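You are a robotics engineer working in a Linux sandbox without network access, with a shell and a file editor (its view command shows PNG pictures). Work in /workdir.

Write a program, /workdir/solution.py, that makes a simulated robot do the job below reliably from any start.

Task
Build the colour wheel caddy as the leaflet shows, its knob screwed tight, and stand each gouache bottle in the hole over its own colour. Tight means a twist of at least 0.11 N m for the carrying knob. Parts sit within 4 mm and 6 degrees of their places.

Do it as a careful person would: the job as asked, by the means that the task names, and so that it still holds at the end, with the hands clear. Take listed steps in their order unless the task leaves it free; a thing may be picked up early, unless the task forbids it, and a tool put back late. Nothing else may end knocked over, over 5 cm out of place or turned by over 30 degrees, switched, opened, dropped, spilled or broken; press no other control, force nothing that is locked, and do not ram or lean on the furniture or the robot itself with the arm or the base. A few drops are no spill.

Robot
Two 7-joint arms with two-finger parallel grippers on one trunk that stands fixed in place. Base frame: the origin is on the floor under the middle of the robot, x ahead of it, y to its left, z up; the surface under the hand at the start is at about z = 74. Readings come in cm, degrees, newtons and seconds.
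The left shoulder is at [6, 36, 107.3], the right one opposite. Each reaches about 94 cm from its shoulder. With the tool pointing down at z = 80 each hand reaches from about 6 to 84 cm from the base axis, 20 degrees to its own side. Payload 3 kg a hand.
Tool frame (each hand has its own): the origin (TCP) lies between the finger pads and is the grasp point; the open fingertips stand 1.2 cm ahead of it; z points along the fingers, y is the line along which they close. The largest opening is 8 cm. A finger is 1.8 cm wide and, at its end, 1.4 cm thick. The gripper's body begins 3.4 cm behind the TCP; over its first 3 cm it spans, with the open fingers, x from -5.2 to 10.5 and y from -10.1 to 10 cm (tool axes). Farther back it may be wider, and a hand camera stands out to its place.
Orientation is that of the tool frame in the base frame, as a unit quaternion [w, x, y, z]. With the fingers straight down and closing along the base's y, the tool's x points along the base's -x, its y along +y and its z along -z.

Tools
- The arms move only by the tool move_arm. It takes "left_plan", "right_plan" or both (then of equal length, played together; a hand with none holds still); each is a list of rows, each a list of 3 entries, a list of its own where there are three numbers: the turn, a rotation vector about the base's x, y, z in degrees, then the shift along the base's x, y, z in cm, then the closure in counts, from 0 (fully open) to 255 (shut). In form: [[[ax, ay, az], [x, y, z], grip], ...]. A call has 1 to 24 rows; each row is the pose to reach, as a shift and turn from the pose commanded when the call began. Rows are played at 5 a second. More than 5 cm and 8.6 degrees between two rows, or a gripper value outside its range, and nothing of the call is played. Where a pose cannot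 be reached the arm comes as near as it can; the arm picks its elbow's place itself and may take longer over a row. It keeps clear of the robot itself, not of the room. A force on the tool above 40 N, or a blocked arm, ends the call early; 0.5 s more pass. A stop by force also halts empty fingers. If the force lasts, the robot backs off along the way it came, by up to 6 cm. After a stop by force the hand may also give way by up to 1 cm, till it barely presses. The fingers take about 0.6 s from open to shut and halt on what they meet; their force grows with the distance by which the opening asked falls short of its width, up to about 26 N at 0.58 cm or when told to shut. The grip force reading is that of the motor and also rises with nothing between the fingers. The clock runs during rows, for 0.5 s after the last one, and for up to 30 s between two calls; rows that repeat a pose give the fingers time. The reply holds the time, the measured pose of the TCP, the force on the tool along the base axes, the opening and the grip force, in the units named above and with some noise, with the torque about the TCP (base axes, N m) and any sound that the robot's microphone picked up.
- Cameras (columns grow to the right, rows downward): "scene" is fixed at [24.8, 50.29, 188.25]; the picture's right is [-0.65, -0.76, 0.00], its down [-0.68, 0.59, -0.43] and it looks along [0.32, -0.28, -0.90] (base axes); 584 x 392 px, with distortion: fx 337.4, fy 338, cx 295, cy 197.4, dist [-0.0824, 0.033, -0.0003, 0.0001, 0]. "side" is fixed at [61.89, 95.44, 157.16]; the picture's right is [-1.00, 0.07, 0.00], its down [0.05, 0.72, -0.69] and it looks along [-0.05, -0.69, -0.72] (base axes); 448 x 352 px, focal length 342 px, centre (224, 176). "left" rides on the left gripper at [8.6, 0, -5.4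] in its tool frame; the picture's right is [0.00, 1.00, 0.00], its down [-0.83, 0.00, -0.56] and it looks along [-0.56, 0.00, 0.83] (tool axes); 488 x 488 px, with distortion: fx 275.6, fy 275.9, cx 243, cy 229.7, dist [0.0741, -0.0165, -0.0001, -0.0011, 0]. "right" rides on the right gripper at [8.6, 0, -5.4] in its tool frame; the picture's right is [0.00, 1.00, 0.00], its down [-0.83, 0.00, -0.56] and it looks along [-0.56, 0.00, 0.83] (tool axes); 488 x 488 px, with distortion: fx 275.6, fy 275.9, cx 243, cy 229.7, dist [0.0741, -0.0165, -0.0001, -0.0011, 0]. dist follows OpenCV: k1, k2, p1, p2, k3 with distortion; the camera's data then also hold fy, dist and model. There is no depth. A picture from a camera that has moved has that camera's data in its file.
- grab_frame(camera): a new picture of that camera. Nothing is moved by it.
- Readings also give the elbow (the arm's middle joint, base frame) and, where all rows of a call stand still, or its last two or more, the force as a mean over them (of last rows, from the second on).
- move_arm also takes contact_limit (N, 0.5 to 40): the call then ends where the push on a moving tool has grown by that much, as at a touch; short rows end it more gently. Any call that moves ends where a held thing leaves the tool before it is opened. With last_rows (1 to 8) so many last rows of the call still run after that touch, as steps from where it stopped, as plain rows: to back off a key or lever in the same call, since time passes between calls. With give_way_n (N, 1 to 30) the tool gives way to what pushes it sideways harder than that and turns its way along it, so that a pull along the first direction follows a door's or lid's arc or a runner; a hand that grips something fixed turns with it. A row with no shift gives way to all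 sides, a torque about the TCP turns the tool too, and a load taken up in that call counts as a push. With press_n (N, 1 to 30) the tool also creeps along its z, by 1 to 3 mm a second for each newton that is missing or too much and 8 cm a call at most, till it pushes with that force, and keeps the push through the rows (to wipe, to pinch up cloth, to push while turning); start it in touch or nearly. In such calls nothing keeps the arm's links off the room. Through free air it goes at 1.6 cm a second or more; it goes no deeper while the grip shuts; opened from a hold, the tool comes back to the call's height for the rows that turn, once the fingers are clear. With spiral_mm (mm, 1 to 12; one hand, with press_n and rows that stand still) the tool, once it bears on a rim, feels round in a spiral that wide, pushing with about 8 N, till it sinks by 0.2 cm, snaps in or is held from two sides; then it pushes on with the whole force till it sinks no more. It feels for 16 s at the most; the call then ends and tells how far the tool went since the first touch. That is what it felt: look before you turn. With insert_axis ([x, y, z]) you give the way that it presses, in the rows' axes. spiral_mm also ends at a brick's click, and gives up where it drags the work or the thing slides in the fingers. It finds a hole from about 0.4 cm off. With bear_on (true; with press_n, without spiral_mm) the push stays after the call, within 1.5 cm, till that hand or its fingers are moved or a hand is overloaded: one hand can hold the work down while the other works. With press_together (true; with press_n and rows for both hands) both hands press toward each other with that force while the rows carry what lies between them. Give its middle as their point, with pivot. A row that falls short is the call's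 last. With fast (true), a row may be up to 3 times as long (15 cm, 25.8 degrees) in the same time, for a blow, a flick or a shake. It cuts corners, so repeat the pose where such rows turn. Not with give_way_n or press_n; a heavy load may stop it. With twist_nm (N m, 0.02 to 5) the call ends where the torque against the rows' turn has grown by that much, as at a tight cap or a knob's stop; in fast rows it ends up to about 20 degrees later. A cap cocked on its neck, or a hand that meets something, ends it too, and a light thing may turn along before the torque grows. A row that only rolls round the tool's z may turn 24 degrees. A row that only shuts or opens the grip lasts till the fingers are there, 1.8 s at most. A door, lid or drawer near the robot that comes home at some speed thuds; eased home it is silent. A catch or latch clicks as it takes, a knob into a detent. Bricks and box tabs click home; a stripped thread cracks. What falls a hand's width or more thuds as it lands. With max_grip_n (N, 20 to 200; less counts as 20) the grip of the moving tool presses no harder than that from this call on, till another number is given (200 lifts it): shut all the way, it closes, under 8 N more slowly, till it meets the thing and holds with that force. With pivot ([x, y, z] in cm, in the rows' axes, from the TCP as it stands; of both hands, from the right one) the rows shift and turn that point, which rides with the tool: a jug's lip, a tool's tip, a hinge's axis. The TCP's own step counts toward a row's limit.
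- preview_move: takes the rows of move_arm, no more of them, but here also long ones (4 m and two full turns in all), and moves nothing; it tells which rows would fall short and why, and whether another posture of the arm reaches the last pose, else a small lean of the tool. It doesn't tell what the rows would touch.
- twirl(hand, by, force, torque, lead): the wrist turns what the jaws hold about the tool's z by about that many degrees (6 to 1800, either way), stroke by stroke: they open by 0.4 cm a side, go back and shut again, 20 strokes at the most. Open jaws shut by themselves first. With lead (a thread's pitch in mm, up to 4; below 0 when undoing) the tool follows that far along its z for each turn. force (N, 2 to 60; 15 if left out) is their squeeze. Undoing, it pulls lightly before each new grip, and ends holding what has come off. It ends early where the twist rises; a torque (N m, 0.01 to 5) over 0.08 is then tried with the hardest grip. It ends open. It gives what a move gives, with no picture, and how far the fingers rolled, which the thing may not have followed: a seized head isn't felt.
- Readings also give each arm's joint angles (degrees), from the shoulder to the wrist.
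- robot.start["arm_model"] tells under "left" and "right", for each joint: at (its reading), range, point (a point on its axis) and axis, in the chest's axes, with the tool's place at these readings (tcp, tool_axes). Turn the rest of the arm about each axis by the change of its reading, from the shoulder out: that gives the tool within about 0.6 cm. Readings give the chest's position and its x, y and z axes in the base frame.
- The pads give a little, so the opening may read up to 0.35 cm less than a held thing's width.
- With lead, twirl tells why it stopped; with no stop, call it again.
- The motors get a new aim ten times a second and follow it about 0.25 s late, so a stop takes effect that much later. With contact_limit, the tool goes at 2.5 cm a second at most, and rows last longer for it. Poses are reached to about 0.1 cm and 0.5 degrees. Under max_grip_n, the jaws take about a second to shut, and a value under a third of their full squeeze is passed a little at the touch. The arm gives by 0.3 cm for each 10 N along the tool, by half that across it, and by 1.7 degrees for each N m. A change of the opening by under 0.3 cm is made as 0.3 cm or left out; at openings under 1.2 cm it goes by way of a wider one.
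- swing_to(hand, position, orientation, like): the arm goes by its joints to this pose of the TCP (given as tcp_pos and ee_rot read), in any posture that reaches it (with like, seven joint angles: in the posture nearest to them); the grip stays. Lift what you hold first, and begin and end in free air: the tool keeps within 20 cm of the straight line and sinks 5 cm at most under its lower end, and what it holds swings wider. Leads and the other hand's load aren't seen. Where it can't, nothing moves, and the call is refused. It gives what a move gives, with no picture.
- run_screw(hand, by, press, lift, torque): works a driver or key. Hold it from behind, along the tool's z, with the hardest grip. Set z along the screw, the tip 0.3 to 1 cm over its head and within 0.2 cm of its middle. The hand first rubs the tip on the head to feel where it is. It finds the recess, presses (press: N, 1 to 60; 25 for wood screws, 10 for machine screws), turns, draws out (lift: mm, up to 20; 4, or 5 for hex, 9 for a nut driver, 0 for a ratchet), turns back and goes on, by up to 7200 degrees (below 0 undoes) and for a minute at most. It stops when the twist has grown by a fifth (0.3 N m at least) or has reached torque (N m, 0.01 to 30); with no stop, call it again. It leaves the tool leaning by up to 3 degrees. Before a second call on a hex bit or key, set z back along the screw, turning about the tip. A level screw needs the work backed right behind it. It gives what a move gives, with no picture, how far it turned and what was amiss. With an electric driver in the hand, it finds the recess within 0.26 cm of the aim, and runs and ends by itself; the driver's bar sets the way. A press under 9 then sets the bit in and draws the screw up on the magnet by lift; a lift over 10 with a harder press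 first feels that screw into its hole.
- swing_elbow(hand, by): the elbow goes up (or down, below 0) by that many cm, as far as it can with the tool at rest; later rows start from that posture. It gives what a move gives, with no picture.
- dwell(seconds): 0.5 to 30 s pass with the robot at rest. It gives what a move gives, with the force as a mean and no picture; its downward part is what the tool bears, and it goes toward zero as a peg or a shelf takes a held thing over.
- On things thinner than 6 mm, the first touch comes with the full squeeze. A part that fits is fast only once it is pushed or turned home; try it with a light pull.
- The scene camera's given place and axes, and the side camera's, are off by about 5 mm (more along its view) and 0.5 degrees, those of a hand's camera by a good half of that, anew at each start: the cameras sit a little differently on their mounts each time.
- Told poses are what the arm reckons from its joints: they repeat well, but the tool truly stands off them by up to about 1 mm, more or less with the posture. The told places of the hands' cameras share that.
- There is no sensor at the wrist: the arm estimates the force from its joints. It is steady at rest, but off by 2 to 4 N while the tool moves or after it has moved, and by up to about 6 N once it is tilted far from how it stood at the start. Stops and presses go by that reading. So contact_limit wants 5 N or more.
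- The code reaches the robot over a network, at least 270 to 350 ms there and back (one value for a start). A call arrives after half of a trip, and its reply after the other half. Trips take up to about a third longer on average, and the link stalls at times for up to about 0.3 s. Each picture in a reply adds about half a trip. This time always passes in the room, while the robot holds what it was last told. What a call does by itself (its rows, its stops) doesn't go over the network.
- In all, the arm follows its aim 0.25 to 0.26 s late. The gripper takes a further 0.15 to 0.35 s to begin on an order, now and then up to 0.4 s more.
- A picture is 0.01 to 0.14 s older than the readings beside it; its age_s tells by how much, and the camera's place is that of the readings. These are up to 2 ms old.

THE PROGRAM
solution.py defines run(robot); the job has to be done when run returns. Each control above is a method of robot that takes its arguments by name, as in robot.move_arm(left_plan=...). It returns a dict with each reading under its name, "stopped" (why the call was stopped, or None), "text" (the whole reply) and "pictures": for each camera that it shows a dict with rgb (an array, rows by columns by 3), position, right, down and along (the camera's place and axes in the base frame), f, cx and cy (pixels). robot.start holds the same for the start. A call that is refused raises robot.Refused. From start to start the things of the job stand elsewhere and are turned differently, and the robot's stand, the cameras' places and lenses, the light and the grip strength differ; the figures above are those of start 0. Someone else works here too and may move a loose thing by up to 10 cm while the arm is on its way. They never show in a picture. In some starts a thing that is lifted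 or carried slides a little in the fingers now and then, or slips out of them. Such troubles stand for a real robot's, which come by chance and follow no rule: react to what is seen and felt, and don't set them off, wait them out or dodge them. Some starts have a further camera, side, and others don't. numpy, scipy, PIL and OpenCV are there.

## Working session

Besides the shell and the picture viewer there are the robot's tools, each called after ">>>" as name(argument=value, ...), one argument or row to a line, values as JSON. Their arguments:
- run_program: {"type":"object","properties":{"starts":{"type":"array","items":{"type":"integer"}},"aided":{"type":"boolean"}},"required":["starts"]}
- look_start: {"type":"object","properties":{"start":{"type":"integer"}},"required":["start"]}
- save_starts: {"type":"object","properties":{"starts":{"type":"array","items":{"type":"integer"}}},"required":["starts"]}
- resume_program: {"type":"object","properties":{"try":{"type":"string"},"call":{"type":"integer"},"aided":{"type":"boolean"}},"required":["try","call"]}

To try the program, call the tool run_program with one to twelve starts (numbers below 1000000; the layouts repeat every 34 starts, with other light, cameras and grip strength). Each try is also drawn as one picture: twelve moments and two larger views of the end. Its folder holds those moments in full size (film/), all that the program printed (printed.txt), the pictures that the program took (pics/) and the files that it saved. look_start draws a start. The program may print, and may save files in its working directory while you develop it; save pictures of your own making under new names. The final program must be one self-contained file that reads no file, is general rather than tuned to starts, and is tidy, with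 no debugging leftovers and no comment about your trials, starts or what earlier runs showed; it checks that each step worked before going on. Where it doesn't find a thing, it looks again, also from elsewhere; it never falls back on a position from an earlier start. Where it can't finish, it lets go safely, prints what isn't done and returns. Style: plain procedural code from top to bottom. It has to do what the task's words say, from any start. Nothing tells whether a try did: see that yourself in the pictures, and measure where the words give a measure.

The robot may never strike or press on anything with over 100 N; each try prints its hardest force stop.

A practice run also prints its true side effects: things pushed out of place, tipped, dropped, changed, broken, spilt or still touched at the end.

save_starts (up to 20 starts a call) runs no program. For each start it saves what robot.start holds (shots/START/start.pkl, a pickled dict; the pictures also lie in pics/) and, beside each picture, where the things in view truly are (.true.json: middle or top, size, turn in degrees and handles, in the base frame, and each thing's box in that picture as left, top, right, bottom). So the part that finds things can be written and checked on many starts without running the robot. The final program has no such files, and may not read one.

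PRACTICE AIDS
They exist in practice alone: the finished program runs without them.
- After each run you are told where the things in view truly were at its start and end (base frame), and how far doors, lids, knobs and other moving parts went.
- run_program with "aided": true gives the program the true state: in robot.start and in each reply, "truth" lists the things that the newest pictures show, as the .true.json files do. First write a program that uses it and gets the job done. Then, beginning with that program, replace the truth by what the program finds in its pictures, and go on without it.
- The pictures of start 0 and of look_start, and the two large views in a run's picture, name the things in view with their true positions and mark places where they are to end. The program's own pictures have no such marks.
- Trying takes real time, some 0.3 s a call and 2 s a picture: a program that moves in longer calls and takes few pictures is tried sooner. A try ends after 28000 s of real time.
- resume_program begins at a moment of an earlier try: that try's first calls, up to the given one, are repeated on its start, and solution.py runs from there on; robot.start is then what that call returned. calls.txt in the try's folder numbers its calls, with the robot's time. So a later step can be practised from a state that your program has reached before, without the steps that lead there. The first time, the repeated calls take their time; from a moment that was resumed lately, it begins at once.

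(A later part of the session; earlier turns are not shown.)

```bash
cd /workdir && cat src/f_handle.py
```

```text
# ---------------------------------------------------------------- choosing a grip

def is_upright(thing):
    return tilt(thing) < 8


def grip_width(kind, height):
    radius = [r for a, b, r in STACK[kind] if a <= height][-1]
    return 2 * radius * state["scale"]


def grips(thing):
    """Ways to hold a thing, as (height on its axis, lean of the tool, how far the TCP stays back, slack)."""
    kind = thing["kind"]
    if kind == "plate":
        return [(1.25 + abs(lean) / 70, lean, 0, 1.6) for lean in (0, 8, -8, 15, -15)]
    if kind == "knob" and is_upright(thing):
        return [(KNOB_GRIP, 0, 0, slack) for slack in (1.8, 0.9)]
    if is_upright(thing):
        heights = {"pillar": (4.2, 4.5), "bottle": (9.0, 9.55)}[kind]
        return [(h, lean, 0, slack) for h in heights for lean in (0, 10, -10, 20, -20, 30, -30, 42, -42) for slack in (1.8, 0.9)]
    if kind == "pillar":
        return [(h, side * lean, polar(1, lean) @ [0.9, 1.08, 0] + 0.22 - 0.75 * state["scale"], slack)
                for h in (2.8, 4.1, 4.6) for side in (1, -1) for slack in (2.0, 0.9) for lean in (44, 48, 55, 65, 69, 75, 90)]
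    heights, backs = {"bottle": ((1.3, 2.6, 5.9, 8.8), (0.1, 0.5)), "knob": ((2.4, 5.1), (0.15, 0.45))}[kind]
    return [(h, side * lean, back, slack) for h in (heights[:2] if thing.get("covered") else heights) for back in backs for side in (1, -1) for slack in (2.0, 0.9)
            for lean in (40, 52, 68, 75, 90, 105, 120, 132, 160)]


def tool_poses(thing, holds):
    """The tool's places and axes for pairs of a grip and a spin about the thing's axis."""
    height, lean, back, _ = np.array([grip for grip, _ in holds], float).T
    spin, none = np.array([spin for _, spin in holds], float), np.zeros(len(holds))
    R = turn(np.c_[none, none, spin]) @ turn(np.c_[none, lean, none]) @ TOOL_DOWN
    P = state["scale"] * height[:, None] * UP - back[:, None] * unit(flat(R[:, :, 2]))
    return thing["c"] + P @ thing["R"].T, thing["R"] @ R


def hold_costs(hand, thing, holds, things, rise=0):
    P, R = tool_poses(thing, holds)
    widths = np.array([grip_width(thing["kind"], grip[0]) + grip[3] for grip, _ in holds])
    cost = np.full(len(holds), np.inf)
    sensible = (R[:, 2, 2] < -0.2) & (np.abs(R[:, 2, 1]) < 0.55)
    for width in np.unique(widths[sensible]):
        k = sensible & (widths == width)
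        cost[k] = pose_costs(hand, P[k], R[k], width, things, rise)
    for place, axes in thing.get("tried", ()):
        cost += 4 * np.exp(-(norm(P - middle(thing) - place) / 2) ** 2 - ((R - axes) ** 2).sum((1, 2)) / 0.2)
    blind = on_grid(state["cloth"], placed(P, R, np.outer([0.5, 0.8, 1.1], CAMERA_AT))).max(1) > state["desk"] + 1.5
    return cost + 6 * np.abs(R[:, 2, 1]) + (2 if is_upright(thing) else 6) * blind


def levelled(thing):
    """The same lying thing with its own y level."""
    axis = thing["R"][:, 2]
    if thing["kind"] == "plate" or abs(axis[2]) > 0.99:
        return thing
    return dict(thing, R=turn([0, 0, heading(axis)]) @ turn([0, tilt(thing), 0]))


def end_for_end(thing):
    return dict(thing, c=point_on(thing, [0, 0, length(thing["kind"])]), R=thing["R"] @ turn([0, 180, 0]))


def grip_cost(kind, grip, upright):
    height, lean, back, slack = grip
    off_middle = abs(height - 0.55 * length(kind)) * abs(np.sin(np.radians(lean)))
    return 0.25 * off_middle + (0.02 * abs(lean) if upright else 0.01 * abs(abs(lean) - 90)) + 0.5 * back + 0.8 * (slack < 1) + 0.5 * (height > length(kind) - 0.5)


def choose_grip(thing, goals, ignored=()):
    """The best hand and hold that can both take a thing and bring it to one of the goals, or None."""
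    rest = [t for t in others(thing) if not any(t is i for i in ignored)]
    strays = solids_of([t for t in rest if "slot" not in t and t["kind"] != "base"])
    goals = [goal for goal in goals if solid_distance(rim_points(goal), strays).min() > 0]
    period = 90 if thing["kind"] == "plate" else 15
    spins, best = np.arange(0, 360, 15), None
    senses = [thing, end_for_end(thing)] if thing["kind"] == "pillar" and not is_upright(thing) else [thing]
    for hand, sense in [(h, levelled(s)) for h in HANDS for s in senses]:
        if norm(flat(thing["c"] - shoulder(hand))) > 100:
            continue
        holds = [(grip, spin) for grip in grips(thing) for spin in spins]
        taking = hold_costs(hand, sense, holds, rest, 8) + [grip_cost(thing["kind"], grip, is_upright(thing)) for grip, _ in holds]
        options = {}
        for k in np.argsort(taking)[:np.isfinite(taking).sum()]:
            options.setdefault((holds[k][0][:3], holds[k][1] % period), k)
        for goal in goals if options else []:
            leaving = [((*grip, RELEASE_SLACK), spin + more) for grip, spin in options for more in range(0, 360, period)]
            placing = hold_costs(hand, goal, leaving, rest, 14 if "slot" in goal else 8).reshape(len(options), -1).min(1)
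            total = taking[list(options.values())] + placing + 0.4 * (norm(pose(hand)[0] - park_place(hand)) < 2)
            if np.isfinite(total.min()) and (best is None or total.min() < best["cost"]):
                best = dict(cost=total.min(), hand=hand, hold=holds[list(options.values())[total.argmin()]], sense=sense, goal=goal)
    return best


def free_spots(thing):
    """Level places in front of the board where either hand can set a thing down and take it again."""
    points = np.array([[x, y, 0.0] for x in range(38, 57, 2) for y in range(-26, 27, 2)])
    floor = ground(points[:, None] + np.r_[polar(6, np.arange(12) * 30.0), [[0, 0, 0]]])
    points[:, 2] = floor[:, 0]
    room = solid_distance((points + UP)[None], solids_of(others(thing)))[0]
    merit = np.where(np.ptp(floor, axis=1) == 0, np.minimum(room, 9) - 0.08 * norm(points[:, :2] - [46, 0]), -9)
    merit[norm(flat(points - middle(thing))) < 3] -= 3
    spots = []
    for k in np.argsort(-merit):
        if len(spots) < 3 and room[k] > 5.5 and merit[k] > 0 and all(norm(points[k] - s) > 9 for s in spots):
            spots.append(points[k])
    return spots


def laid_at(kind, spot, yaw):
    radius = {"pillar": 0.75, "bottle": 1.58, "knob": 1.58}[kind]
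    return lying(kind, spot + radius * state["scale"] * UP, yaw, 9 * (kind == "knob"))


def plan_for(thing, slots, ignored=()):
    """The next move for a thing: into one of the slots if it can go there, else to stand or lie in the open."""
    kind, moves, upright = thing["kind"], thing.get("moves", 0), is_upright(thing)
    plans = [choose_grip(thing, [seat(slot) for slot in slots], ignored)] if slots and (upright or kind in ("plate", "pillar")) else []

    def cheapest():
        return min((p for p in plans if p), key=lambda p: p["cost"], default=None)

    def consider(goals, detour):
        if not cheapest() or cheapest()["cost"] > detour + 1.5:
            plan = choose_grip(thing, goals, ignored)
            plans.append(plan and dict(plan, cost=plan["cost"] + detour))

    spots = free_spots(thing) if moves < 6 else []
    if kind != "plate":
        consider([make(kind, spot) for spot in spots], 4 + 4 * moves * upright)
    if kind != "plate" and not upright:
        consider([laid_at(kind, spot, yaw) for spot in spots[:1] for yaw in (0, 180)], 8 + 4 * moves)
    return cheapest()


# ---------------------------------------------------------------- taking and carrying

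def in_tool(thing, P, R):
    return dict(thing, c=(thing["c"] - P) @ R, R=R.T @ thing["R"])


def in_room(thing, P, R):
    return dict(thing, c=P + R @ thing["c"], R=R @ thing["R"])


def check_surroundings(thing, views):
    """Follow the loose things next to one that is about to be taken."""
    for other in list(state["loose"]):
        old = middle(other)
        if other is not thing and not other.get("faint") and norm(old - middle(thing)) < 20 and in_sight(other, views):
            if not follow(other, views) or norm(middle(other) - old) > 1:
                other["faint"], state["doubt"] = True, old
                raise RuntimeError(f"a {other['kind']} nearby may have moved")


def take(thing, plan):
    hand, hold = plan["hand"], plan["hold"]
    thing.update(c=plan["sense"]["c"], R=plan["sense"]["R"])
    width = grip_width(thing["kind"], hold[0][0])
    points, room = hand_points(width + hold[0][3])

    def aim(above=0.0):
        P, R = (a[0] for a in tool_poses(thing, [hold]))
        tips, way = P + points[room < 0.2] @ R.T, UP - R[2, 1] * R[:, 1]
        return P + (above + max((ground(tips) + 0.2 - tips[:, 2]).max(), 0)) * way / way[2], R

    def sight(slack):
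        views.append(look(hand))
        gone = refine(thing, views[-1:], others(thing), slack)["score"] < 0.4 * thing["score"] * (len(views) > 1)
        there = not gone and follow(thing, views, slack) or len(views) > 1 and thing.get("covered")
        if not there or norm(aim()[0] - planned) > 1.2:
            raise RuntimeError(f"the {thing['kind']} is not where it was")

    (planned, R), views = aim(), []
    thing["tried"] = [*thing.get("tried", ()), (planned - middle(thing), R)]
    over = max(rim_points(thing)[:, 2].max() + 2.2 - planned[2], 2.5)
    make_way_for(hand)
    widen(hand)
    travel(hand, aim(over)[0] + 6 * UP, R)
    sight(0.8)
    check_surroundings(thing, views)
    state["grip"][hand] = int(255 * (1 - (width + hold[0][3]) / 8))
    free_move(hand, *aim(over), 1.6)
    sight(0.4)
    stopped = move(hand, *aim(), step=0.6, ease=2, contact_limit=9)
    if pose(hand)[0][2] - aim()[0][2] > 0.45:
        move(hand, *aim(over))
        raise RuntimeError(f"the fingers met something by the {thing['kind']} ({stopped})")
    views.append(look(hand))
    again = refine(thing, views, others(thing), 0.25)
    note("at grip", middle(again) - middle(thing), "%.2f" % again["score"], truth_error(again), "tcp err", pose(hand)[0] - aim()[0])  #D
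    thing.update(laid_flat(again if again["score"] > 0.35 else thing))
    shut(hand)
    if not -0.45 < opening(hand) - width < 0.35:
        set_opening(hand, width + hold[0][3])
        move(hand, *aim(over))
        raise RuntimeError(f"the grip on the {thing['kind']} missed")
    held = in_tool(thing, views[-1]["P"], views[-1]["R"])
    square = turn_onto(held["R"][:, 2], held["R"][:, 2] * [1, 0, 1])
    gripped = point_on(held, hold[0][0] * UP)
    state["held"] = dict(held, c=gripped * [1, 0, 1] + square @ (held["c"] - gripped), R=square @ held["R"], width=opening(hand),
                         hand=hand, tried=[], home=make(thing["kind"], thing["c"], thing["R"]))
    forget(thing)
    state["as seen"] = fit_in_hand([state["held"]], look(hand))


def lift(hand):
    """Raise what was taken; a lying bottle is first drawn out from under the cloth."""
    P, R = pose(hand)
    thing = in_room(state["held"], P, R)
    under = on_grid(state["cloth"], point_on(thing, np.arange(3, 11)[:, None] * UP)).max() > state["desk"] + 1.5
    if thing["kind"] == "bottle" and not is_upright(thing) and under:
        points = np.r_[hand_points(opening(hand))[0], rim_points(state["held"])]
        ways = [P + 1.2 * UP + np.linspace(0, 1, 9)[:, None] * (rise * UP - far * unit(flat(thing["R"][:, 2])))
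                for far, rise in ((8, 1), (8, 4), (6, 1), (6, 4), (4, 1), (4, 4), (2, 3))]
        for way in ways:
            if solid_distance(placed(way, np.tile(R, (9, 1, 1)), points), solids_of([t for t in all_things() if tilt(t) < 60])).min() > 0.6:
                free_move(hand, way[0], R, 0.6)
                free_move(hand, way[-1], R, 1)
                break
    free_move(hand, pose(hand)[0] + 2 * UP, R, 1)
    free_move(hand, pose(hand)[0] + 4 * UP, R, 2)


def is_held(hand):
    return bool(state["held"]) and opening(hand) > 0.4 * state["held"]["width"]


def fit_in_hand(seeds, view):
    how = [dict(view, P=np.zeros(3), R=np.eye(3))], [0.25, 0.15, 0.25], [1, 3, 1], (8, 5, 3, 2, 2)
    return fit(best_fit(seeds, *how), *how)


def check_hold(hand):
    """Take a picture, and follow the held thing if it has slid in the fingers since the last one."""
    held, before, view = state["held"], state["as seen"], look(hand)
    if not is_held(hand):
        raise RuntimeError(f"the {held['kind']} has slipped out of the fingers")

    def change(found):
        return norm(rim_points(found) - rim_points(before)).max()

    def better(found, slides, sides, swings):
        axis = before["R"][:, 2]
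        best = fit_in_hand([dict(before, c=R @ (before["c"] + slide * axis + side * np.cross(axis, [0, 1, 0])), R=R @ before["R"])
                            for slide in slides for side in sides for R in turn(np.outer(swings, [0, 1, 0]))], view)
        return best if best["score"] > max(1.12 * found["score"], 0.5) else found

    found = better(fit_in_hand([before], view), np.arange(-2.4, 2.5, 0.4), [0], [0])
    if change(found) > 0.35 or found["score"] < 0.8 * before["score"]:
        found = better(found, np.arange(-2.1, 2.2, 0.7), [0, -0.5, 0.5], [0, -8, 8, -18, 18, -30, 30, -44, 44, -58, 58])
    slid = change(found) > (0.35 if held["kind"] in ("bottle", "knob") else 0.18)
    note("hold", held["kind"], "SLID" * int(slid), "%.2f" % change(found), middle(found) - middle(before), "turn", turn_vector(found["R"] @ before["R"].T), "score %.2f/%.2f" % (found["score"], before["score"]), "w %.2f" % (opening(hand) - held["width"]), truth_error(in_room(held, view["P"], view["R"])))  #D
    if slid:
        dump("hold", (view, held, before, found))  #D
        swing = found["R"] @ before["R"].T
        state["held"], state["as seen"] = dict(held, c=found["c"] + swing @ (held["c"] - before["c"]), R=swing @ held["R"]), found
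    return view


def tool_for(hand, goal, R):
    """The tool pose nearest to the axes R that brings the held thing to a goal."""
    held = state["held"]
    R = turn_onto(R @ held["R"][:, 2], goal["R"][:, 2]) @ R
    if held["kind"] == "plate":
        R = turn([0, 0, wrap(heading(goal["R"][:, 0]) - heading(R @ held["R"][:, 0]), 90)]) @ R
    P = goal["c"] - R @ held["c"]
    if not np.isfinite(pose_costs(hand, P[None] + 0.3 * UP, R[None], opening(hand), all_things(), leeway=0.3)[0]):
        raise RuntimeError(f"the {goal['kind']} has shifted too far in the fingers")
    return P, R


def release_costs(hand, goal):
    """The costs, places and axes of the tool poses that bring the held thing to a goal."""
    held = state["held"]
    R = np.array([goal["R"] @ turn([0, 0, spin]) @ held["R"].T for spin in range(0, 360, 90 if held["kind"] == "plate" else 5)])
    P = goal["c"] - R @ held["c"]
    cost = pose_costs(hand, P + 0.1 * UP, R, held["width"] + RELEASE_SLACK - 0.1, all_things(), 14 if "slot" in goal else 8)
    return cost + 6 * np.abs(R[:, 2, 1]), P, R


def choose_release(hand, goal):
    cost, P, R = release_costs(hand, goal)
    if not np.isfinite(cost.min()):
        raise RuntimeError(f"no way to set the {goal['kind']} down as it is held")
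    note("release cost %.2f" % cost.min())  #D
    return P[cost.argmin()], R[cost.argmin()]


def let_go(hand, rise):
    state["held"] = None
    set_opening(hand, opening(hand) + 0.1 + RELEASE_SLACK)
    free_move(hand, pose(hand)[0] + 2.5 * UP, None, 0.9)
    free_move(hand, pose(hand)[0] + (rise - 2.5) * UP)


def press_down(hand, P, R):
    """Lower the tool toward a pose and a little past it, until what it holds bears on something."""
    for _ in range(5):
        before = pose(hand)[0][2]
        target = flat(P) + max(P[2] - 0.7, before - 2.6) * UP
        move(hand, target, R, 0.11, contact_limit=6)
        if not is_held(hand):
            raise RuntimeError(f"the {state['held']['kind']} has slipped out of the fingers")
        if before - pose(hand)[0][2] < 0.08:
            break
    return pose(hand)[0][2] - P[2]


def set_down(hand, goal):
    """Stand or lay the held thing on the desk."""
    P, R = choose_release(hand, goal)
    travel(hand, P + 5 * UP, R)
    for height in (3, 0.7):
        check_hold(hand)
        P, R = tool_for(hand, goal, R)
        move(hand, P + height * UP, R, 0.4, contact_limit=7)
    press_down(hand, P, R)
    note("touch down", pose(hand)[0] - P)  #D
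    held = state["held"]
    thing = dict(held, c=goal["c"], R=goal["R"], moves=held.get("moves", 0) + 1, covered=False, faint=False)
    state["loose"].append(thing)
    let_go(hand, 7)
    follow(thing, [look(hand)], 0.8)


def draw_aside(thing):
    """Set the fingertips astride a lying thing that is too hemmed in to be gripped, and drag it clear; false if they can't."""
    thing.update(levelled(thing))
    kind, rest = thing["kind"], others(thing)
    shifts = polar(3.5, np.arange(0, 360, 22.5))
    axis = point_on(thing, np.linspace(0, length(kind), 5)[:, None] * UP)
    ways = axis + (np.array([0, 0.3, 1])[:, None, None] * shifts)[:, :, None]
    gaps = np.minimum(solid_distance(ways, solids_of(rest)), leaflet_distance(ways)).min(2)
    steps = ground(ways[2, :, :, None] + polar(2.8, np.arange(8) * 45.0)).max((1, 2)) > ground(axis).max()
    merit = np.minimum(gaps[2], 5) - 0.5 * on_grid(state["cloth"], ways[2]).mean(1) - 3 * steps - 0.1 * shifts[:, 0]
    shift = shifts[np.argmax(merit - 20 * (gaps[1] < np.minimum(gaps[0], 2) - 0.1))]
    heights = {"pillar": [2.8], "bottle": [2.6] + [4.5] * (not thing.get("covered")), "knob": [5.1]}[kind]
    radius = grip_width(kind, heights[0]) / 2
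    holds = [((h, lean, 1.15 + 0.82 * radius, -0.85 * radius), spin) for h in heights for lean in (90, -90) for spin in (0, 180)]
    costs = {h: hold_costs(h, thing, holds, rest, 5) + hold_costs(h, dict(thing, c=thing["c"] + shift), holds, rest, 5) for h in HANDS}
    hand = min(HANDS, key=lambda h: costs[h].min())
    note("PLAN draw aside", kind, thing.get("paint"), shift, hand, costs[hand])  #D
    if not np.isfinite(costs[hand].min()):
        return False
    P, R = (a[0] for a in tool_poses(thing, [holds[costs[hand].argmin()]]))
    make_way_for(hand)
    travel(hand, P + 4 * UP, R)
    set_opening(hand, 1.15 * radius)
    move(hand, P - 0.6 * UP, R, 0.2, contact_limit=6)
    move(hand, pose(hand)[0] + shift, R, 0.2, press_n=7)
    free_move(hand, pose(hand)[0] + 5 * UP, R, 1)
    thing.update(c=thing["c"] + shift, inspected=False, moves=thing.get("moves", 0) + 1)
    return True


def put_aside(hand):
    """Get the held thing safely onto the desk, in whatever way it can be."""
    held = state["held"]
    spots = free_spots(in_room(held, *pose(hand)))
    on_desk = abs(held["home"]["c"][2] - state["desk"]) < 1.5
    goals = [held["home"]] * bool(is_upright(held["home"]) and on_desk)
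    if held["kind"] == "plate":
        goals += [make("plate", spot + PLATE_THICK * UP) for spot in spots]
    else:
        goals += [make(held["kind"], spot) for spot in spots] + [laid_at(held["kind"], spot, yaw) for spot in spots for yaw in (0, 180)]
    for goal in goals:
        if np.isfinite(release_costs(hand, goal)[0].min()):
            return set_down(hand, goal)
    raise RuntimeError(f"there is no place to put the {held['kind']} down")


# ---------------------------------------------------------------- fitting the parts

def aim_for(hand, slot, R):
    """The tool pose that seats the held part, measured anew in one picture."""
    view = check_hold(hand)
    if not measure_caddy([view], [in_room(state["held"], view["P"], view["R"])]):
        raise RuntimeError("the caddy is not where it was")
    goal = seat(slot)
    if slot in HUE:
        hole = point_on(state["plate"], polar(BOTTLE_RING, 45 * list(HUE).index(slot)))
        goal["c"] = goal["c"] + 0.5 * flat(hole - goal["c"])
    return tool_for(hand, goal, R)


def feel_in(hand, P, R, depth):
    """Lower the held part to a tool pose; where it meets a rim, try the likeliest place that is still untried."""
    places = 0.1 * patch(-3, 3.1, -3, 3.1)
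    odds = 1 / (1 + (norm(places) / 0.1) ** 2) ** 2
    target = P
    for _ in range(9):
        short = press_down(hand, target, R)
        note("feel", target - P, "at", pose(hand)[0] - P, "tool", flat(pose(hand)[0] - P) @ unit(np.c_[np.cross(R[:, 1], UP), R[:, 1]].T).T, state["reading"][hand + "_wrist_force"])  #D
        if short < depth:
            return True
        odds *= ramp(norm(places - flat(pose(hand)[0] - P)), 0.02, 0.09) + 0.05
        odds *= 0.4 + 0.6 * ramp(norm(places - flat(target - P)), 0, 0.08)
        target = P + places[odds.argmax()]
        for height in (0.6, 0.3):
            move(hand, target + (short + height) * UP, R, 0.3)
    return False


def roll(hand, angle, step, **options):
    """Turn the tool clockwise on the spot; tells how far it went."""
    count, before = int(np.ceil(abs(angle) / step)), heading(pose(hand)[1][:, 0])
    rows = [[[0, 0, -angle * k / count], [0, 0, 0], state["grip"][hand]] for k in range(1, count + 1)]
    stopped = rows and command("move_arm", **{hand + "_plan": rows}, **options)["stopped"]
    return (before - heading(pose(hand)[1][:, 0]) + 20) % 360 - 20 if stopped else angle


def wrist_room(hand, way):
    """How far the wrist can still turn clockwise (1) or back (-1), in whole facets of the knob."""
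    model = state["arms"][hand]
    way *= np.sign(np.dot(model["axis"][6], model["tool_axes"][2]))
    room = way * (model["range"][6][int(way > 0)] - state["reading"][hand + "_joint angles"][6])
    return np.clip(45 * ((room - 10) // 45), 0, 270)


def screw_stroke(hand):
    """Turn the gripped knob on, pressing so that the base cannot turn along; true once it is tight."""
    stroke = wrist_room(hand, 1)
    turned = roll(hand, stroke, 11.25, press_n=10, twist_nm=KNOB_TWIST)
    tight = bool(turned < stroke - 18 and roll(hand, 20, 2, press_n=14, twist_nm=KNOB_TWIST) < 16)
    note("stroke", stroke, turned, tight, brief("knob", "base"))  #D
    state["screwing"] = hand, heading(pose(hand)[1][:, 1]) - heading(state["base"]["R"][:, 1])
    return tight


def grip_knob(hand, wind_back):
    """Take the knob on the caddy by the same facets as before."""
    width = grip_width("knob", KNOB_GRIP)

    def grip_pose():
        yaw = heading(state["base"]["R"][:, 0]) + state["screwing"][1]
        now = heading(pose(hand)[1][:, 1]) - 90
        return point_on(seat("knob"), (KNOB_GRIP + 0.2) * UP), tool_axes(now + wrap(yaw - now, 45))

    make_way_for(hand)
    if norm(flat(pose(hand)[0] - grip_pose()[0])) > 1:
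        travel(hand, grip_pose()[0] + 6 * UP, tool_axes(heading(state["base"]["c"] - shoulder(hand))))
    set_opening(hand, width + 1.3)
    roll(hand, -wrist_room(hand, -1) * wind_back, 22.5)
    if not measure_caddy([look(hand)]):
        raise RuntimeError("the caddy is not where it was")
    P, R = grip_pose()
    for rise in (0.3, 0):
        free_move(hand, P + rise * UP, R, 1)
    shut(hand)
    if opening(hand) < width - 0.8:
        state["built"].remove("knob")
        let_go(hand, 6)
        raise RuntimeError("the knob is not on the caddy")


def tighten():
    """Screw the knob down stroke by stroke."""
    hand = state["screwing"][0]
    for _ in range(12):
        grip_knob(hand, True)
        state["tight"] = screw_stroke(hand)
        if state["tight"]:
            break
    let_go(hand, 6)
    if not state["tight"]:
        raise RuntimeError("the knob is not tight yet")


def easier_place():
    """The nearest free place on the board where a hand gets at all of the caddy's holes."""
    here = state["base"]["c"]
    places = here + 5 * patch(-2, 2.1, -2, 2.1)
    ways = here + np.linspace(0.2, 1, 5)[:, None, None] * (places - here) - UP
    room = solid_distance(ways[:, :, None] + polar(11.4 * state["scale"], np.arange(36) * 10.0), solids_of(state["loose"])).min((0, 2))
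    level = np.ptp(ground(places[:, None] + polar(11.4 * state["scale"], np.arange(8) * 45.0)), axis=1) == 0
    too_far = np.min([norm(flat(places - shoulder(h))) for h in HANDS], axis=0) - EASY_REACH
    cost = norm(places - here) + 3 * np.maximum(too_far + 1, 0)
    return places[np.where(level & (room > 1.2) | (norm(places - here) < 0.1), cost, np.inf).argmin()]


def carry_caddy(place):
    """Raise the caddy just off the board by its knob, and set it down at a place nearby."""
    hand = state["screwing"][0]
    grip_knob(hand, False)
    state.setdefault("caddy home", state["base"]["c"])
    (P, R), shift = pose(hand), flat(place - state["base"]["c"])
    for target, step in ((P + 0.7 * UP, 0.25), (P + shift + 0.7 * UP, 0.6)):
        if move(hand, target, R, step):
            break
    move(hand, flat(pose(hand)[0]) + P[2] * UP, R, 0.15, contact_limit=20)
    state["base"] = dict(state["base"], c=state["base"]["c"] + flat(pose(hand)[0] - P))
    note("carried", shift, pose(hand)[0] - P)  #D
    let_go(hand, 6)
    check_caddy()


def put_in(hand, slot):
    """Bring the held part over its place in the caddy, lower it home and let go while it bears there."""
    rim, depth = {"pillar": (PEG, 0.3), "plate": (length("base") - PILLAR_BODY, 0.3), "knob": (1.2, 0.85),
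                  "bottle": (POCKET_DEPTH + PILLAR_BODY + PLATE_THICK, 0.3)}[kind_of(slot)]
    rim *= state["scale"]
    P, R = choose_release(hand, seat(slot))
    travel(hand, P + (rim + 4) * UP, R)
    for _ in range(3):
        P, R = aim_for(hand, slot, R)
        for height in (2.2, 1.2):
            move(hand, P + (rim + height) * UP, R, 0.3 * height, contact_limit=8)
        P, R = aim_for(hand, slot, R)
        for height in (0.75, 0.4):
            move(hand, P + (rim + height) * UP, R, 0.25, contact_limit=8)
        if feel_in(hand, P, R, depth):
            break
        move(hand, flat(pose(hand)[0]) + (P[2] + rim + 3) * UP, R, 0.5)
    else:
        raise RuntimeError(f"the {kind_of(slot)} does not go in")
    if slot == "knob":
        screw_stroke(hand)
    state["built"].append(slot)
    let_go(hand, 6)
    views = [look(hand)]
    free_move(hand, pose(hand)[0] + 6 * UP)
    views.append(look(hand))
    measure_caddy(views)
    if not check_seat(slot, views):
        raise RuntimeError(f"the {kind_of(slot)} does not sit in its place")
```

```bash
cd /workdir && cat src/g_run.py; sed -n 1,53p src/a_head.py
```

```text
# ---------------------------------------------------------------- the job

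def inspect(thing):
    """Look closely at a thing that lies or is in doubt; false if it is not there."""
    views = look_at(middle(thing), 3, height=22)
    dump("inspect", (views, thing))  #D
    if views and not (follow(thing, views) and (thing["kind"] != "pillar" or thing["score"] > 0.45)):
        if thing["kind"] == "pillar":
            state["no pillar"].append(middle(thing))
        forget(thing)
        take_stock(views)
        return False
    if thing["kind"] == "bottle":
        beside = on_grid(state["cloth"], point_on(thing, 7 * UP) + polar(3.5, np.arange(8) * 45.0)).max() > state["desk"] + 1
        thing["covered"] = beside or mean_likeness(side_colours(thing, views, others(thing), 5.5, 7), thing["paint"]) < 0.6
    thing["inspected"] = True
    return True


def blockers(thing, slots):
    """The fewest loose things that have to go before a thing can be taken."""
    near = sorted((t for t in state["loose"] if t is not thing and t["kind"] != "plate" and norm(middle(t) - middle(thing)) < 25),
                  key=lambda t: -norm(middle(t) - middle(thing)))
    if not plan_for(thing, slots, near):
        return []
    for other in list(near):
        fewer = [t for t in near if t is not other]
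        if fewer and plan_for(thing, slots, fewer):
            near = fewer
    return near


def next_move(slots):
    """A thing and a plan that bring one of the slots nearer to being filled; none where a look or a nudge had to come first."""
    kind = kind_of(slots[0])
    wanted = [(t, [slot for slot in slots if t.get("paint", slot) == slot]) for t in loose(kind)]
    wanted = sorted(((t, own) for t, own in wanted if own), key=lambda pair: (
        len(pair[0].get("tried", ())) // 2, norm(flat(middle(pair[0]) - state["base"]["c"])) > BASE_APOTHEM, not pair[0].get("moves"),
        is_upright(pair[0]) == (kind == "pillar"), pair[0]["score"] < 0.6))
    for thing, own in wanted:
        if not thing.get("inspected") and (not is_upright(thing) or thing["score"] < 0.6) and not inspect(thing):
            return None, None
        plan = plan_for(thing, own)
        if plan:
            return thing, plan
    for thing, own in wanted:
        for other in blockers(thing, own):
            for candidate in [other] if plan_for(other, []) else blockers(other, []):
                if not is_upright(candidate) and not candidate.get("inspected") and not inspect(candidate):
                    return None, None
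                plan = plan_for(candidate, [])
                if plan:
                    return candidate, plan
    if any(60 < tilt(thing) < 120 and thing.get("moves", 0) < 5 and draw_aside(thing) for thing, _ in wanted):
        return None, None
    if not lacking(kind):
        raise RuntimeError(f"there is no way to bring the {kind} to its place")
    search()
    return None, None


def carry_out(thing, plan):
    hand, goal = plan["hand"], plan["goal"]
    note("PLAN", thing["kind"], thing.get("paint"), middle(thing), "tilt %.0f" % tilt(thing), hand, plan["hold"], "cost %.1f" % plan["cost"], goal.get("slot"), goal["c"], tilt(goal).round())  #D
    state["doubt"] = middle(thing)
    take(thing, plan)
    state["doubt"] = None
    lift(hand)
    check_hold(hand)
    if "slot" in goal:
        put_in(hand, goal["slot"])
    else:
        set_down(hand, goal)


def recover():
    """After a mishap: free the hand, then see anew how the caddy and the things around the mishap are."""
    hand = max(HANDS, key=lambda h: norm(pose(h)[0] - park_place(h)))
    place = pose(hand)[0] if state["doubt"] is None else state["doubt"]
    if is_held(hand):
        put_aside(hand)
    state["held"], state["doubt"] = None, None
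    views = look_at(flat(place) + state["desk"] * UP, 4, height=31)
    views += check_caddy()
    take_stock(views, dropped=True)
    dump("recover", views)  #D


def build():
    """Work through the leaflet's steps, going back to any part that turns out not to sit."""
    mishaps, troubled, checked = 0, False, 0
    for _ in range(90):
        if checkpoint(state["built"][-1:]):  #D
            return  #D
        done = next((k for k, step in enumerate(STEPS) if not set(step) <= set(state["built"])), len(STEPS))
        try:
            if troubled:
                recover()
                troubled = False
            elif done > 2 and not state["tight"]:
                tighten()
            elif 2 < done < len(STEPS) and norm(easier_place() - state["base"]["c"]) > 1.5:
                carry_caddy(easier_place())
            elif done == len(STEPS) and norm(state.get("caddy home", state["base"]["c"]) - state["base"]["c"]) > 3.2:
                carry_caddy(state["caddy home"])
            elif done in (1, len(STEPS)) and checked != done:
                check_caddy()
                checked = done
            elif done == len(STEPS):
                return
            else:
                thing, plan = next_move([slot for slot in STEPS[done] if slot not in state["built"]])
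                checked = min(checked, done)
                if plan:
                    carry_out(thing, plan)
        except (RuntimeError, state["robot"].Refused) as mishap:
            note("MISHAP", mishap, "at call", DBG["n"], loud=1)  #D
            mishaps, troubled = mishaps + 1, True
        if mishaps > MISHAP_LIMIT or state["surveys"] > 8:
            return


def finish():
    """Let go of anything that is still held, and take both hands clear."""
    for hand in sorted(HANDS, key=lambda h: -norm(pose(h)[0] - park_place(h))):
        try:
            if is_held(hand) and state["held"]["hand"] == hand:
                move(hand, flat(pose(hand)[0]) + state["desk"] * UP, step=0.4, contact_limit=6)
                let_go(hand, 7)
            park(hand)
        except (RuntimeError, state["robot"].Refused) as mishap:
            print("Mishap:", mishap)


def run(robot):
    state.update(robot=robot, reading=robot.start, held=None, base=None, doubt=None, loose=[], built=[], tight=False, surveys=0,
                 desk=DESK_HEIGHT, scale=0.97, cloth=np.zeros(GRID.shape[:2], np.float32),
                 eye={h: np.zeros(6) for h in HANDS}, calibrated={h: False for h in HANDS}, grip={h: 0 for h in HANDS},
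                 white={h: np.array([215.0, 195, 170]) for h in HANDS})
    state["no pillar"] = []
    if resume(robot):  #D
        return build(), finish(), report()  #D
    state.update(arms=robot.start["arm_model"], chest=np.array(robot.start["chest position"]))
    try:
        set_up()
        build()
    except (RuntimeError, robot.Refused) as mishap:
        print("Mishap:", mishap)
    finish()
    missing = [slot for slot in SLOTS if slot not in state["built"]]
    missing += ["the knob's tightening"] * (not state["tight"])
    print("Not done: " + ", ".join(missing) if missing else "The caddy is built and filled.")
    report()  #D
"""Build the colour wheel caddy and stand each gouache bottle over its own colour.

Lengths are in cm and angles in degrees. A thing is a dict with its kind, its
origin "c" and its axes "R" (z runs along its own upright axis).
"""
import cv2
import numpy as np
from scipy.optimize import linear_sum_assignment
from scipy.spatial.transform import Rotation

UP = np.array([0.0, 0.0, 1.0])
HANDS = ("left", "right")
SIDE = {"left": 1, "right": -1}
TOOL_DOWN = np.diag([-1.0, 1.0, -1.0])
STRAIGHT_ELBOW, LINK_RADIUS, RELEASE_SLACK = 38, 6.2, 0.9
CAMERA_AT = np.array([8.6, 0.0, -5.4])
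CAMERA_AXES = np.array([[0, 1, 0], [-0.8281, 0, -0.5607], [-0.5607, 0, 0.8281]])

# The hues of the base's sectors, anticlockwise from above, and the leaflet's steps.
HUE = {"red": 3, "orange": 24, "yellow": 50, "green": 117, "teal": 185, "blue": 228, "purple": 263, "pink": 326}
PILLARS = ("pillar 1", "pillar 2", "pillar 3", "pillar 4")
STEPS = (PILLARS, ("plate",), ("knob",), ("green", "yellow", "orange", "red"), ("pink", "purple", "blue", "teal"))
SLOTS = sum(STEPS, ())
KNOB_GRIP, KNOB_TWIST, EASY_REACH, MISHAP_LIMIT = 5.2, 0.3, 73.5, 30
MISHAP_LIMIT = 6  #D

# Nominal sizes; one common scale is measured on the base.
BASE_APOTHEM, PLATE_APOTHEM = 10.5, 9.1
BOTTLE_RING, PIN_RING, PLATE_HOLE = 6.774, 3.39, 1.67
BASE_THICK, PLATE_THICK, BOARD_THICK = 2.2, 0.6, 0.6
POCKET_DEPTH, PEG, PILLAR_BODY, BOSS = 0.87, 0.8, 4.0, 1.6
BOARD_HALF, LEAFLET_HALF, LEAFLET_TALL, LEAFLET_LEAN, DESK_HEIGHT = (17.0, 40.0), 21.0, 29.7, 22.5, 74.0
HOLDERS_AT, HOLDERS_HALF = np.array([-12.35, 26.2, 0]), np.array([1.7, 9.9, 1.25])
# Each kind as a stack of cylinders (from, to, radius) along its z, and the rims (z, radius) that show.
STACK = {"pillar": [(0, 0.8, 0.36), (0.8, 4.8, 0.75), (4.8, 5.6, 0.36)],
         "bottle": [(0, 7.2, 1.58), (7.2, 10.0, 1.27)],
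         "knob": [(0, 3.95, 1.07), (3.95, 6.15, 1.72), (6.15, 6.5, 1.3)],
         "plate": [(-0.6, 0, 9.5), (0, 1.6, 1.59)],
         "base": [(-2.2, 0, 11.0), (0, 7.4, 0.36)],
         "board": [], "leaflet": []}
RIMS = {"pillar": [(0, 0.3), (0.8, 0.75), (4.8, 0.75), (5.6, 0.3)],
        "bottle": [(0.05, 1.58), (1.1, 1.58), (4.25, 1.58), (7.6, 1.27), (10.0, 1.27), (10.0, 0.89)],
        "knob": [(0, 1.07), (6.5, 1.3)]}

# The part of the desk that is searched, as a grid.
CELL = 0.2
GRID = np.stack(np.meshgrid(np.arange(22, 112, CELL), np.arange(-78, 76, CELL), [0.0], indexing="ij"), -1)[:, :, 0]

state = {}


# ---------------------------------------------------------------- geometry
```

```bash
cd /workdir && cat src/d_arm.py
```

```text
# ---------------------------------------------------------------- the arms and the room around them

def forward(hand, q):
    """Tool places and axes, and the joints' points and axes, for a batch of joint angles."""
    model, chest = state["arms"][hand], state["chest"]
    R, shift, points, axes = np.tile(np.eye(3), (len(q), 1, 1)), np.zeros((len(q), 3)), [], []
    for j, (axis, point) in enumerate(zip(unit(model["axis"]), np.array(model["point"]))):
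        points.append(R @ point + shift)
        axes.append(R @ axis)
        joint = turn((q[:, j] - model["at"][j])[:, None] * axis)
        shift = shift + np.einsum("nij,nj->ni", R, point - joint @ point)
        R = R @ joint
    return R @ model["tcp"] + shift + chest, R @ np.array(model["tool_axes"]).T, np.stack(points, 1) + chest, np.stack(axes, 1)


def shoulder(hand):
    return state["chest"] + state["arms"][hand]["point"][0]


def inverse(hand, P, R, seed=None):
    """Elbow-up joint angles for a batch of tool poses, and whether they reach them."""
    limits = np.array(state["arms"][hand]["range"]) + [4, -4]
    limits[3, 0] = STRAIGHT_ELBOW
    if seed is None:
        bearing = heading(P - 21 * R[:, :, 2] - shoulder(hand))
        roll = SIDE[hand] * (heading(R[:, :, 1]) - 90 - bearing)
        seed = np.tile([0.0, 15, 0, 110, 0, 50, 0], (len(P), 1))
        seed[:, 0], seed[:, 6] = -SIDE[hand] * bearing, limits[6].mean() + wrap(roll - limits[6].mean())
    q = np.array(seed, float)
    for left in range(28, -1, -1):
        p, r, points, axes = forward(hand, q)
        miss = np.c_[P - p, 20 * np.radians(turn_vector(R @ r.transpose(0, 2, 1)))]
        J = np.concatenate([np.cross(axes, p[:, None] - points), 20 * axes], 2)
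        solve = J @ np.linalg.inv(J.transpose(0, 2, 1) @ J + np.eye(6))
        drift = np.radians(q) * [0, 0, -0.5, 0, 0, 0, 0] * (left > 5)
        step = drift + np.einsum("nij,nj->ni", solve, miss - np.einsum("nji,nj->ni", J, drift))
        step /= np.maximum(1, np.abs(step).max(1, keepdims=True) / 0.4)
        q = np.clip(q + np.degrees(step), limits[:, 0], limits[:, 1])
    return q, norm(miss) < 0.1


def hand_points(width):
    """Points on the hand in the tool frame, with the room that each wants around it."""
    fingers = [(x * wide, side * (width / 2 + y * thick), z) for side in (-1, 1) for x in (-1, 0, 1) for y in (0, 0.5, 1)
               for z, wide, thick in ((1.08, 0.9, 1.4), (0, 0.9, 1.5), (-1.1, 1, 1.9), (-2.3, 1.05, 2.3))]
    body = [(x, y, -3.6) for x in np.linspace(-2, 2, 5) for y in np.linspace(-10.2, 10.2, 21)]
    body += [(x * wide, y, z) for x in (-1, 1) for y in np.linspace(-10.2, 10.2, 9) for z, wide in ((-5.5, 2.6), (-8, 3), (-11, 3.3))]
    body += [(x, y, -3.9) for x in (-5.2, -4.1, -3, 3, 4, 5, 6, 7.1, 8.2, 9.3, 10.5) for y in (-1.7, -0.6, 0.6, 1.7)]
    body += [(x, y, z) for x in (-5.2, 10.5) for y in (-1.7, 1.7) for z in (-6, -8)]
    body += [p + z * UP for p in polar(4.7, np.arange(8) * 45.0) for z in (-11, -16, -23, -30)]
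    body += [(x, y, z) for x in (-2.5, 2.5) for y in (-9.5, 9.5) for z in (-13, -16.5)]
    return np.array(fingers + body, float), np.r_[np.full(len(fingers), 0.1), np.full(len(body), 0.45)]


def rim_points(thing):
    rims = [circle([0, 0, z], r, 8 + 2 * int(r))[0] for a, b, r in STACK[thing["kind"]] for z in (a, (a + b) / 2, b)]
    return point_on(thing, np.concatenate(rims))


def link_points(hand, q):
    """Middles of balls, LINK_RADIUS wide, that cover an arm from the elbow to the wrist; the forearm bulges to the left."""
    _, _, joints, axes = forward(hand, q)
    elbow, wrist, left = joints[:, 3], joints[:, 4], axes[:, 5] * np.sign(state["arms"][hand]["axis"][5][1])
    shares = ((1, 0), (0.5, 0), (0.25, 0), (0, 0), (0.45, 4), (0.3, 6.5), (0.15, 7), (0, 7.5), (0, 4))
    return np.stack([wrist + share * (elbow - wrist) + bulge * left for share, bulge in shares] + [joints[:, 6]], 1)


def solid_distance(points, solids):
    """From points to the nearest cylinder; far ones are skipped."""
    distance = np.full(points.shape[:-1], 9.0)
    lo, hi = points.reshape(-1, 3).min(0), points.reshape(-1, 3).max(0)
    for foot, axis, height, radius, _ in solids:
        centre, extent = foot + axis * height / 2, np.abs(axis) * height / 2 + radius * np.sqrt(np.maximum(1 - axis ** 2, 0)) + 9
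        if (centre + extent > lo).all() and (centre - extent < hi).all():
            near = (np.abs(points - centre) < extent).all(-1)
            distance[near] = np.minimum(distance[near], cylinder_distance(points[near], foot, axis, height, radius))
    return distance


def room_distance(hand, points, things):
    """From points, grouped by pose, to the furniture, the robot's other parts and some things."""
    other = HANDS[1 - HANDS.index(hand)]
    robot = [(flat(shoulder(h)), UP, shoulder(h)[2] + 10, 12, ()) for h in HANDS] + [(park_place(other) - 2 * UP, UP, 40, 13, ())]
    distance = solid_distance(points, solids_of(things) + robot)
    if "leaflet" not in state:
        return np.minimum(distance, points[..., 2] - state["desk"] - 12)
    board, scale = state["board"], state["scale"]
    local = (points - board["c"]) @ board["R"]
    back = (state["leaflet"]["c"] - board["c"]) @ board["R"][:, 0] + 19
    return np.min([distance, points[..., 2] - state["desk"], leaflet_distance(points) - 0.7,
                   box_distance(local, -UP, np.eye(3), [scale * BOARD_HALF[0], scale * BOARD_HALF[1], 1]),
                   box_distance(local, scale * HOLDERS_AT, np.eye(3), scale * HOLDERS_HALF),
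                   local[..., 1] - state["desk ends"][0] - 1, state["desk ends"][1] + 6 - local[..., 1], back - local[..., 0]], axis=0)


def placed(P, R, points):
    return P[:, None] + np.einsum("nij,kj->nki", R, points)


def pose_costs(hand, P, R, width, things, rise=0, leeway=0):
    """How awkward each tool pose is; infinite where it collides or, up to a rise above it, is out of reach."""
    points, room = hand_points(width)
    world, cost = placed(P, R, points), np.full(len(P), np.inf)
    clear = room_distance(hand, world, things) - room
    finger = room < 0.2
    ok = np.flatnonzero(clear.min(1) > -leeway)
    if not len(ok):
        return cost
    q, reached = inverse(hand, P[ok], R[ok])
    if rise:
        reached &= inverse(hand, P[ok] + rise * UP, R[ok], q)[1]
    limits = np.array(state["arms"][hand]["range"])
    links = room_distance(hand, link_points(hand, q), things).min(1) - LINK_RADIUS
    cloth = np.maximum(on_grid(state["cloth"], world[ok]) - world[ok, :, 2], 0)
    value = (3 * ramp(clear[ok][:, finger].min(1), 0.9, 0) ** 2 + 3 * ramp(clear[ok][:, ~finger].min(1), 2, 0) ** 2
             + 1.5 * cloth[:, finger].max(1) + 0.7 * cloth[:, ~finger].max(1)
             + 2 * ramp(q[:, 3], 65, STRAIGHT_ELBOW) ** 2 + np.abs(q[:, 4]) / 100 + np.abs(q[:, 6] - limits[6].mean()) / 400
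             + 2 * ramp(np.minimum(q - limits[:, 0], limits[:, 1] - q).min(1), 25, 4) ** 2 + 3 * ramp(q[:, 0], 45, 75))
    cost[ok] = np.where(reached & (links > -leeway), value, np.inf)
    return cost


# ---------------------------------------------------------------- moving

def command(name, **arguments):
    state["reading"] = getattr(state["robot"], name)(**arguments)
    note(name, {k: v for k, v in arguments.items() if k not in ("left_plan", "right_plan", "like", "orientation", "position")}, brief=1)  #D
    return state["reading"]


def pose(hand):
    w, x, y, z = state["reading"][hand + "_ee_rot"]
    return np.array(state["reading"][hand + "_tcp_pos"], float), Rotation.from_quat([x, y, z, w]).as_matrix()


def opening(hand):
    return state["reading"][hand + "_gripper_width"]


def move(hand, P, R=None, step=3.0, rest=0, ease=1, **options):
    """Go straight to a pose, slowing down if ease is above 1; tells why the move was stopped, if it was."""
    here, axes = pose(hand)
    shift, spin = P - here, np.zeros(3) if R is None else turn_vector(R @ axes.T)
    count = int(np.clip(np.ceil(ease * max(norm(shift) / step, norm(spin) / 7)), 1, 24 - rest))
    rows = [[list(spin * share), list(shift * share), state["grip"][hand]] for share in 1 - (np.arange(count)[::-1] / count) ** ease]
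    return command("move_arm", **{hand + "_plan": rows + rows[-1:] * rest}, **options)["stopped"]


def free_move(hand, P, R=None, step=3.0):
    """A move that is meant to touch nothing."""
    for _ in range(2):
        stopped = move(hand, P, R, step)
        if stopped:
            raise RuntimeError(f"the {hand} hand was {stopped}")
        if norm(pose(hand)[0] - P) < 0.6:
            return
    raise RuntimeError(f"the {hand} hand did not get where it should")


def set_opening(hand, width):
    state["grip"][hand] = int(np.clip(255 * (1 - width / 8), 0, 255))
    move(hand, pose(hand)[0], rest=2)


def shut(hand):
    state["grip"][hand] = 255
    move(hand, pose(hand)[0], rest=4)


def all_things():
    return caddy() + state["loose"]


def path_room(hand, postures, points):
    """The least room on the way by the joints from posture to posture."""
    q = np.concatenate([np.linspace(a, b, 2 + int(np.abs(b - a).max() / 2.5)) for a, b in zip(postures, postures[1:])])
    P, R, _, _ = forward(hand, q)
    room = room_distance(hand, placed(P, R, points), all_things()).min(1)
    return np.minimum(room, room_distance(hand, link_points(hand, q), all_things()).min(1) - LINK_RADIUS)


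def travel(hand, P, R):
    """Rise straight up, swing over everything to above a pose, and sink straight to it."""
    here, axes = pose(hand)
    points = hand_points(opening(hand))[0]
    if state["held"]:
        points = np.r_[points, rim_points(state["held"])]
    hang = [-(points @ r[2]).min() for r in (axes, R)]
    middle_way = shoulder(hand) + polar(44, heading((here + P) / 2 - shoulder(hand)))
    now, best = np.array([state["reading"][hand + "_joint angles"]]), None
    for detour, level in [(d, z) for d in (0, 1) for z in (13.5, 17.5, 22, 27)]:
        places = [p + UP * max(0, state["desk"] + level + h - p[2]) for p, h in zip((here, P), hang)]
        turned = [axes, R]
        if detour:
            places.insert(1, flat(middle_way) + UP * (state["desk"] + level + max(hang) + 4))
            turned.insert(1, tool_axes(heading(R[:, 1]) - 90))
        q, reached = inverse(hand, np.array(places), np.array(turned))
        if places[0][2] > here[2] + 0.3:
            q[:1], reached[:1] = inverse(hand, places[0][None], axes[None], now)
        else:
            q[0], reached[0] = now[0], True
        if reached.all():
            room = path_room(hand, q, points)
            wanted = min(2.0, room[0] - 0.3, room[-1] - 0.3)
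            if best is None or room.min() > best[0]:
                best = room.min(), places, turned, q
            if room.min() > max(wanted, 0.5):
                best = room.min(), places, turned, q
                break
    if best is None or best[0] < 0:
        raise RuntimeError(f"no clear way for the {hand} hand")
    _, places, turned, q = best
    note("travel", hand, P, "level", level, "detour", detour, "room %.1f" % best[0], "q", q[-1].round())  #D
    if places[0][2] > here[2] + 0.3:
        free_move(hand, places[0], axes, 4)
    for place, axes, posture in zip(places[1:], turned[1:], q[1:]):
        x, y, z, w = Rotation.from_matrix(axes).as_quat()
        reply = command("swing_to", hand=hand, position=list(place), orientation=[w, x, y, z], like=list(posture))
        if reply["stopped"]:
            raise RuntimeError(f"the {hand} arm's swing was stopped ({reply['stopped']})")
    if places[-1][2] > P[2] + 0.3:
        free_move(hand, P, R, 4)


def park_place(hand):
    return np.array([30, 38 * SIDE[hand], DESK_HEIGHT + 60])


def park(hand):
    if norm(pose(hand)[0] - park_place(hand)) > 2:
        travel(hand, park_place(hand), tool_axes(0))


def make_way_for(hand):
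    park(HANDS[1 - HANDS.index(hand)])


def look(hand):
    picture = state["robot"].grab_frame(camera=hand)["pictures"][hand]
    note("look", hand, count=1)  #D
    return make_view(picture, hand, opening(hand))


def look_at(point, count, hands=HANDS, height=24.0):
    """Pictures of a place from several sides, taken by the hand that gets there best."""
    yaws, pitches = (a.ravel() for a in np.meshgrid(np.arange(0, 360, 30.0), [20, 10, 0, -12, -25, -40]))
    R = np.array([tool_axes(yaw, pitch) for yaw, pitch in zip(yaws, pitches)])
    eyes = flat(point) + (state["desk"] + height) * UP - polar((state["desk"] + height - point[2]) * np.tan(np.radians(20 - pitches)), yaws)
    P = eyes - R @ CAMERA_AT
    costs = {h: pose_costs(h, P, R, 8, all_things()) + np.abs(pitches) / 30 for h in hands}
    hand = min(hands, key=lambda h: np.sort(np.minimum(costs[h], 20))[:12].sum() - 4 * (norm(pose(h)[0] - park_place(h)) > 2))
    traits, chosen = np.c_[eyes / 12, R[:, :, 0], 2.5 * R[:, :, 2]], []
    for _ in range(count):
        novelty = np.min([np.minimum(norm(traits - traits[k]), 2) for k in chosen] + [np.full(len(P), 2)], axis=0)
        merit = 2 * novelty - costs[hand]
        if np.isfinite(merit.max()):
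            chosen.append(int(merit.argmax()))
    if chosen:
        make_way_for(hand)
        widen(hand)
    views = []
    for k in sorted(chosen, key=lambda k: wrap(yaws[k] - heading(point - shoulder(hand)) + 45 * SIDE[hand])):
        travel(hand, P[k], R[k])
        views.append(look(hand))
    return views


def widen(hand):
    if state["grip"][hand]:
        set_opening(hand, 8)
```

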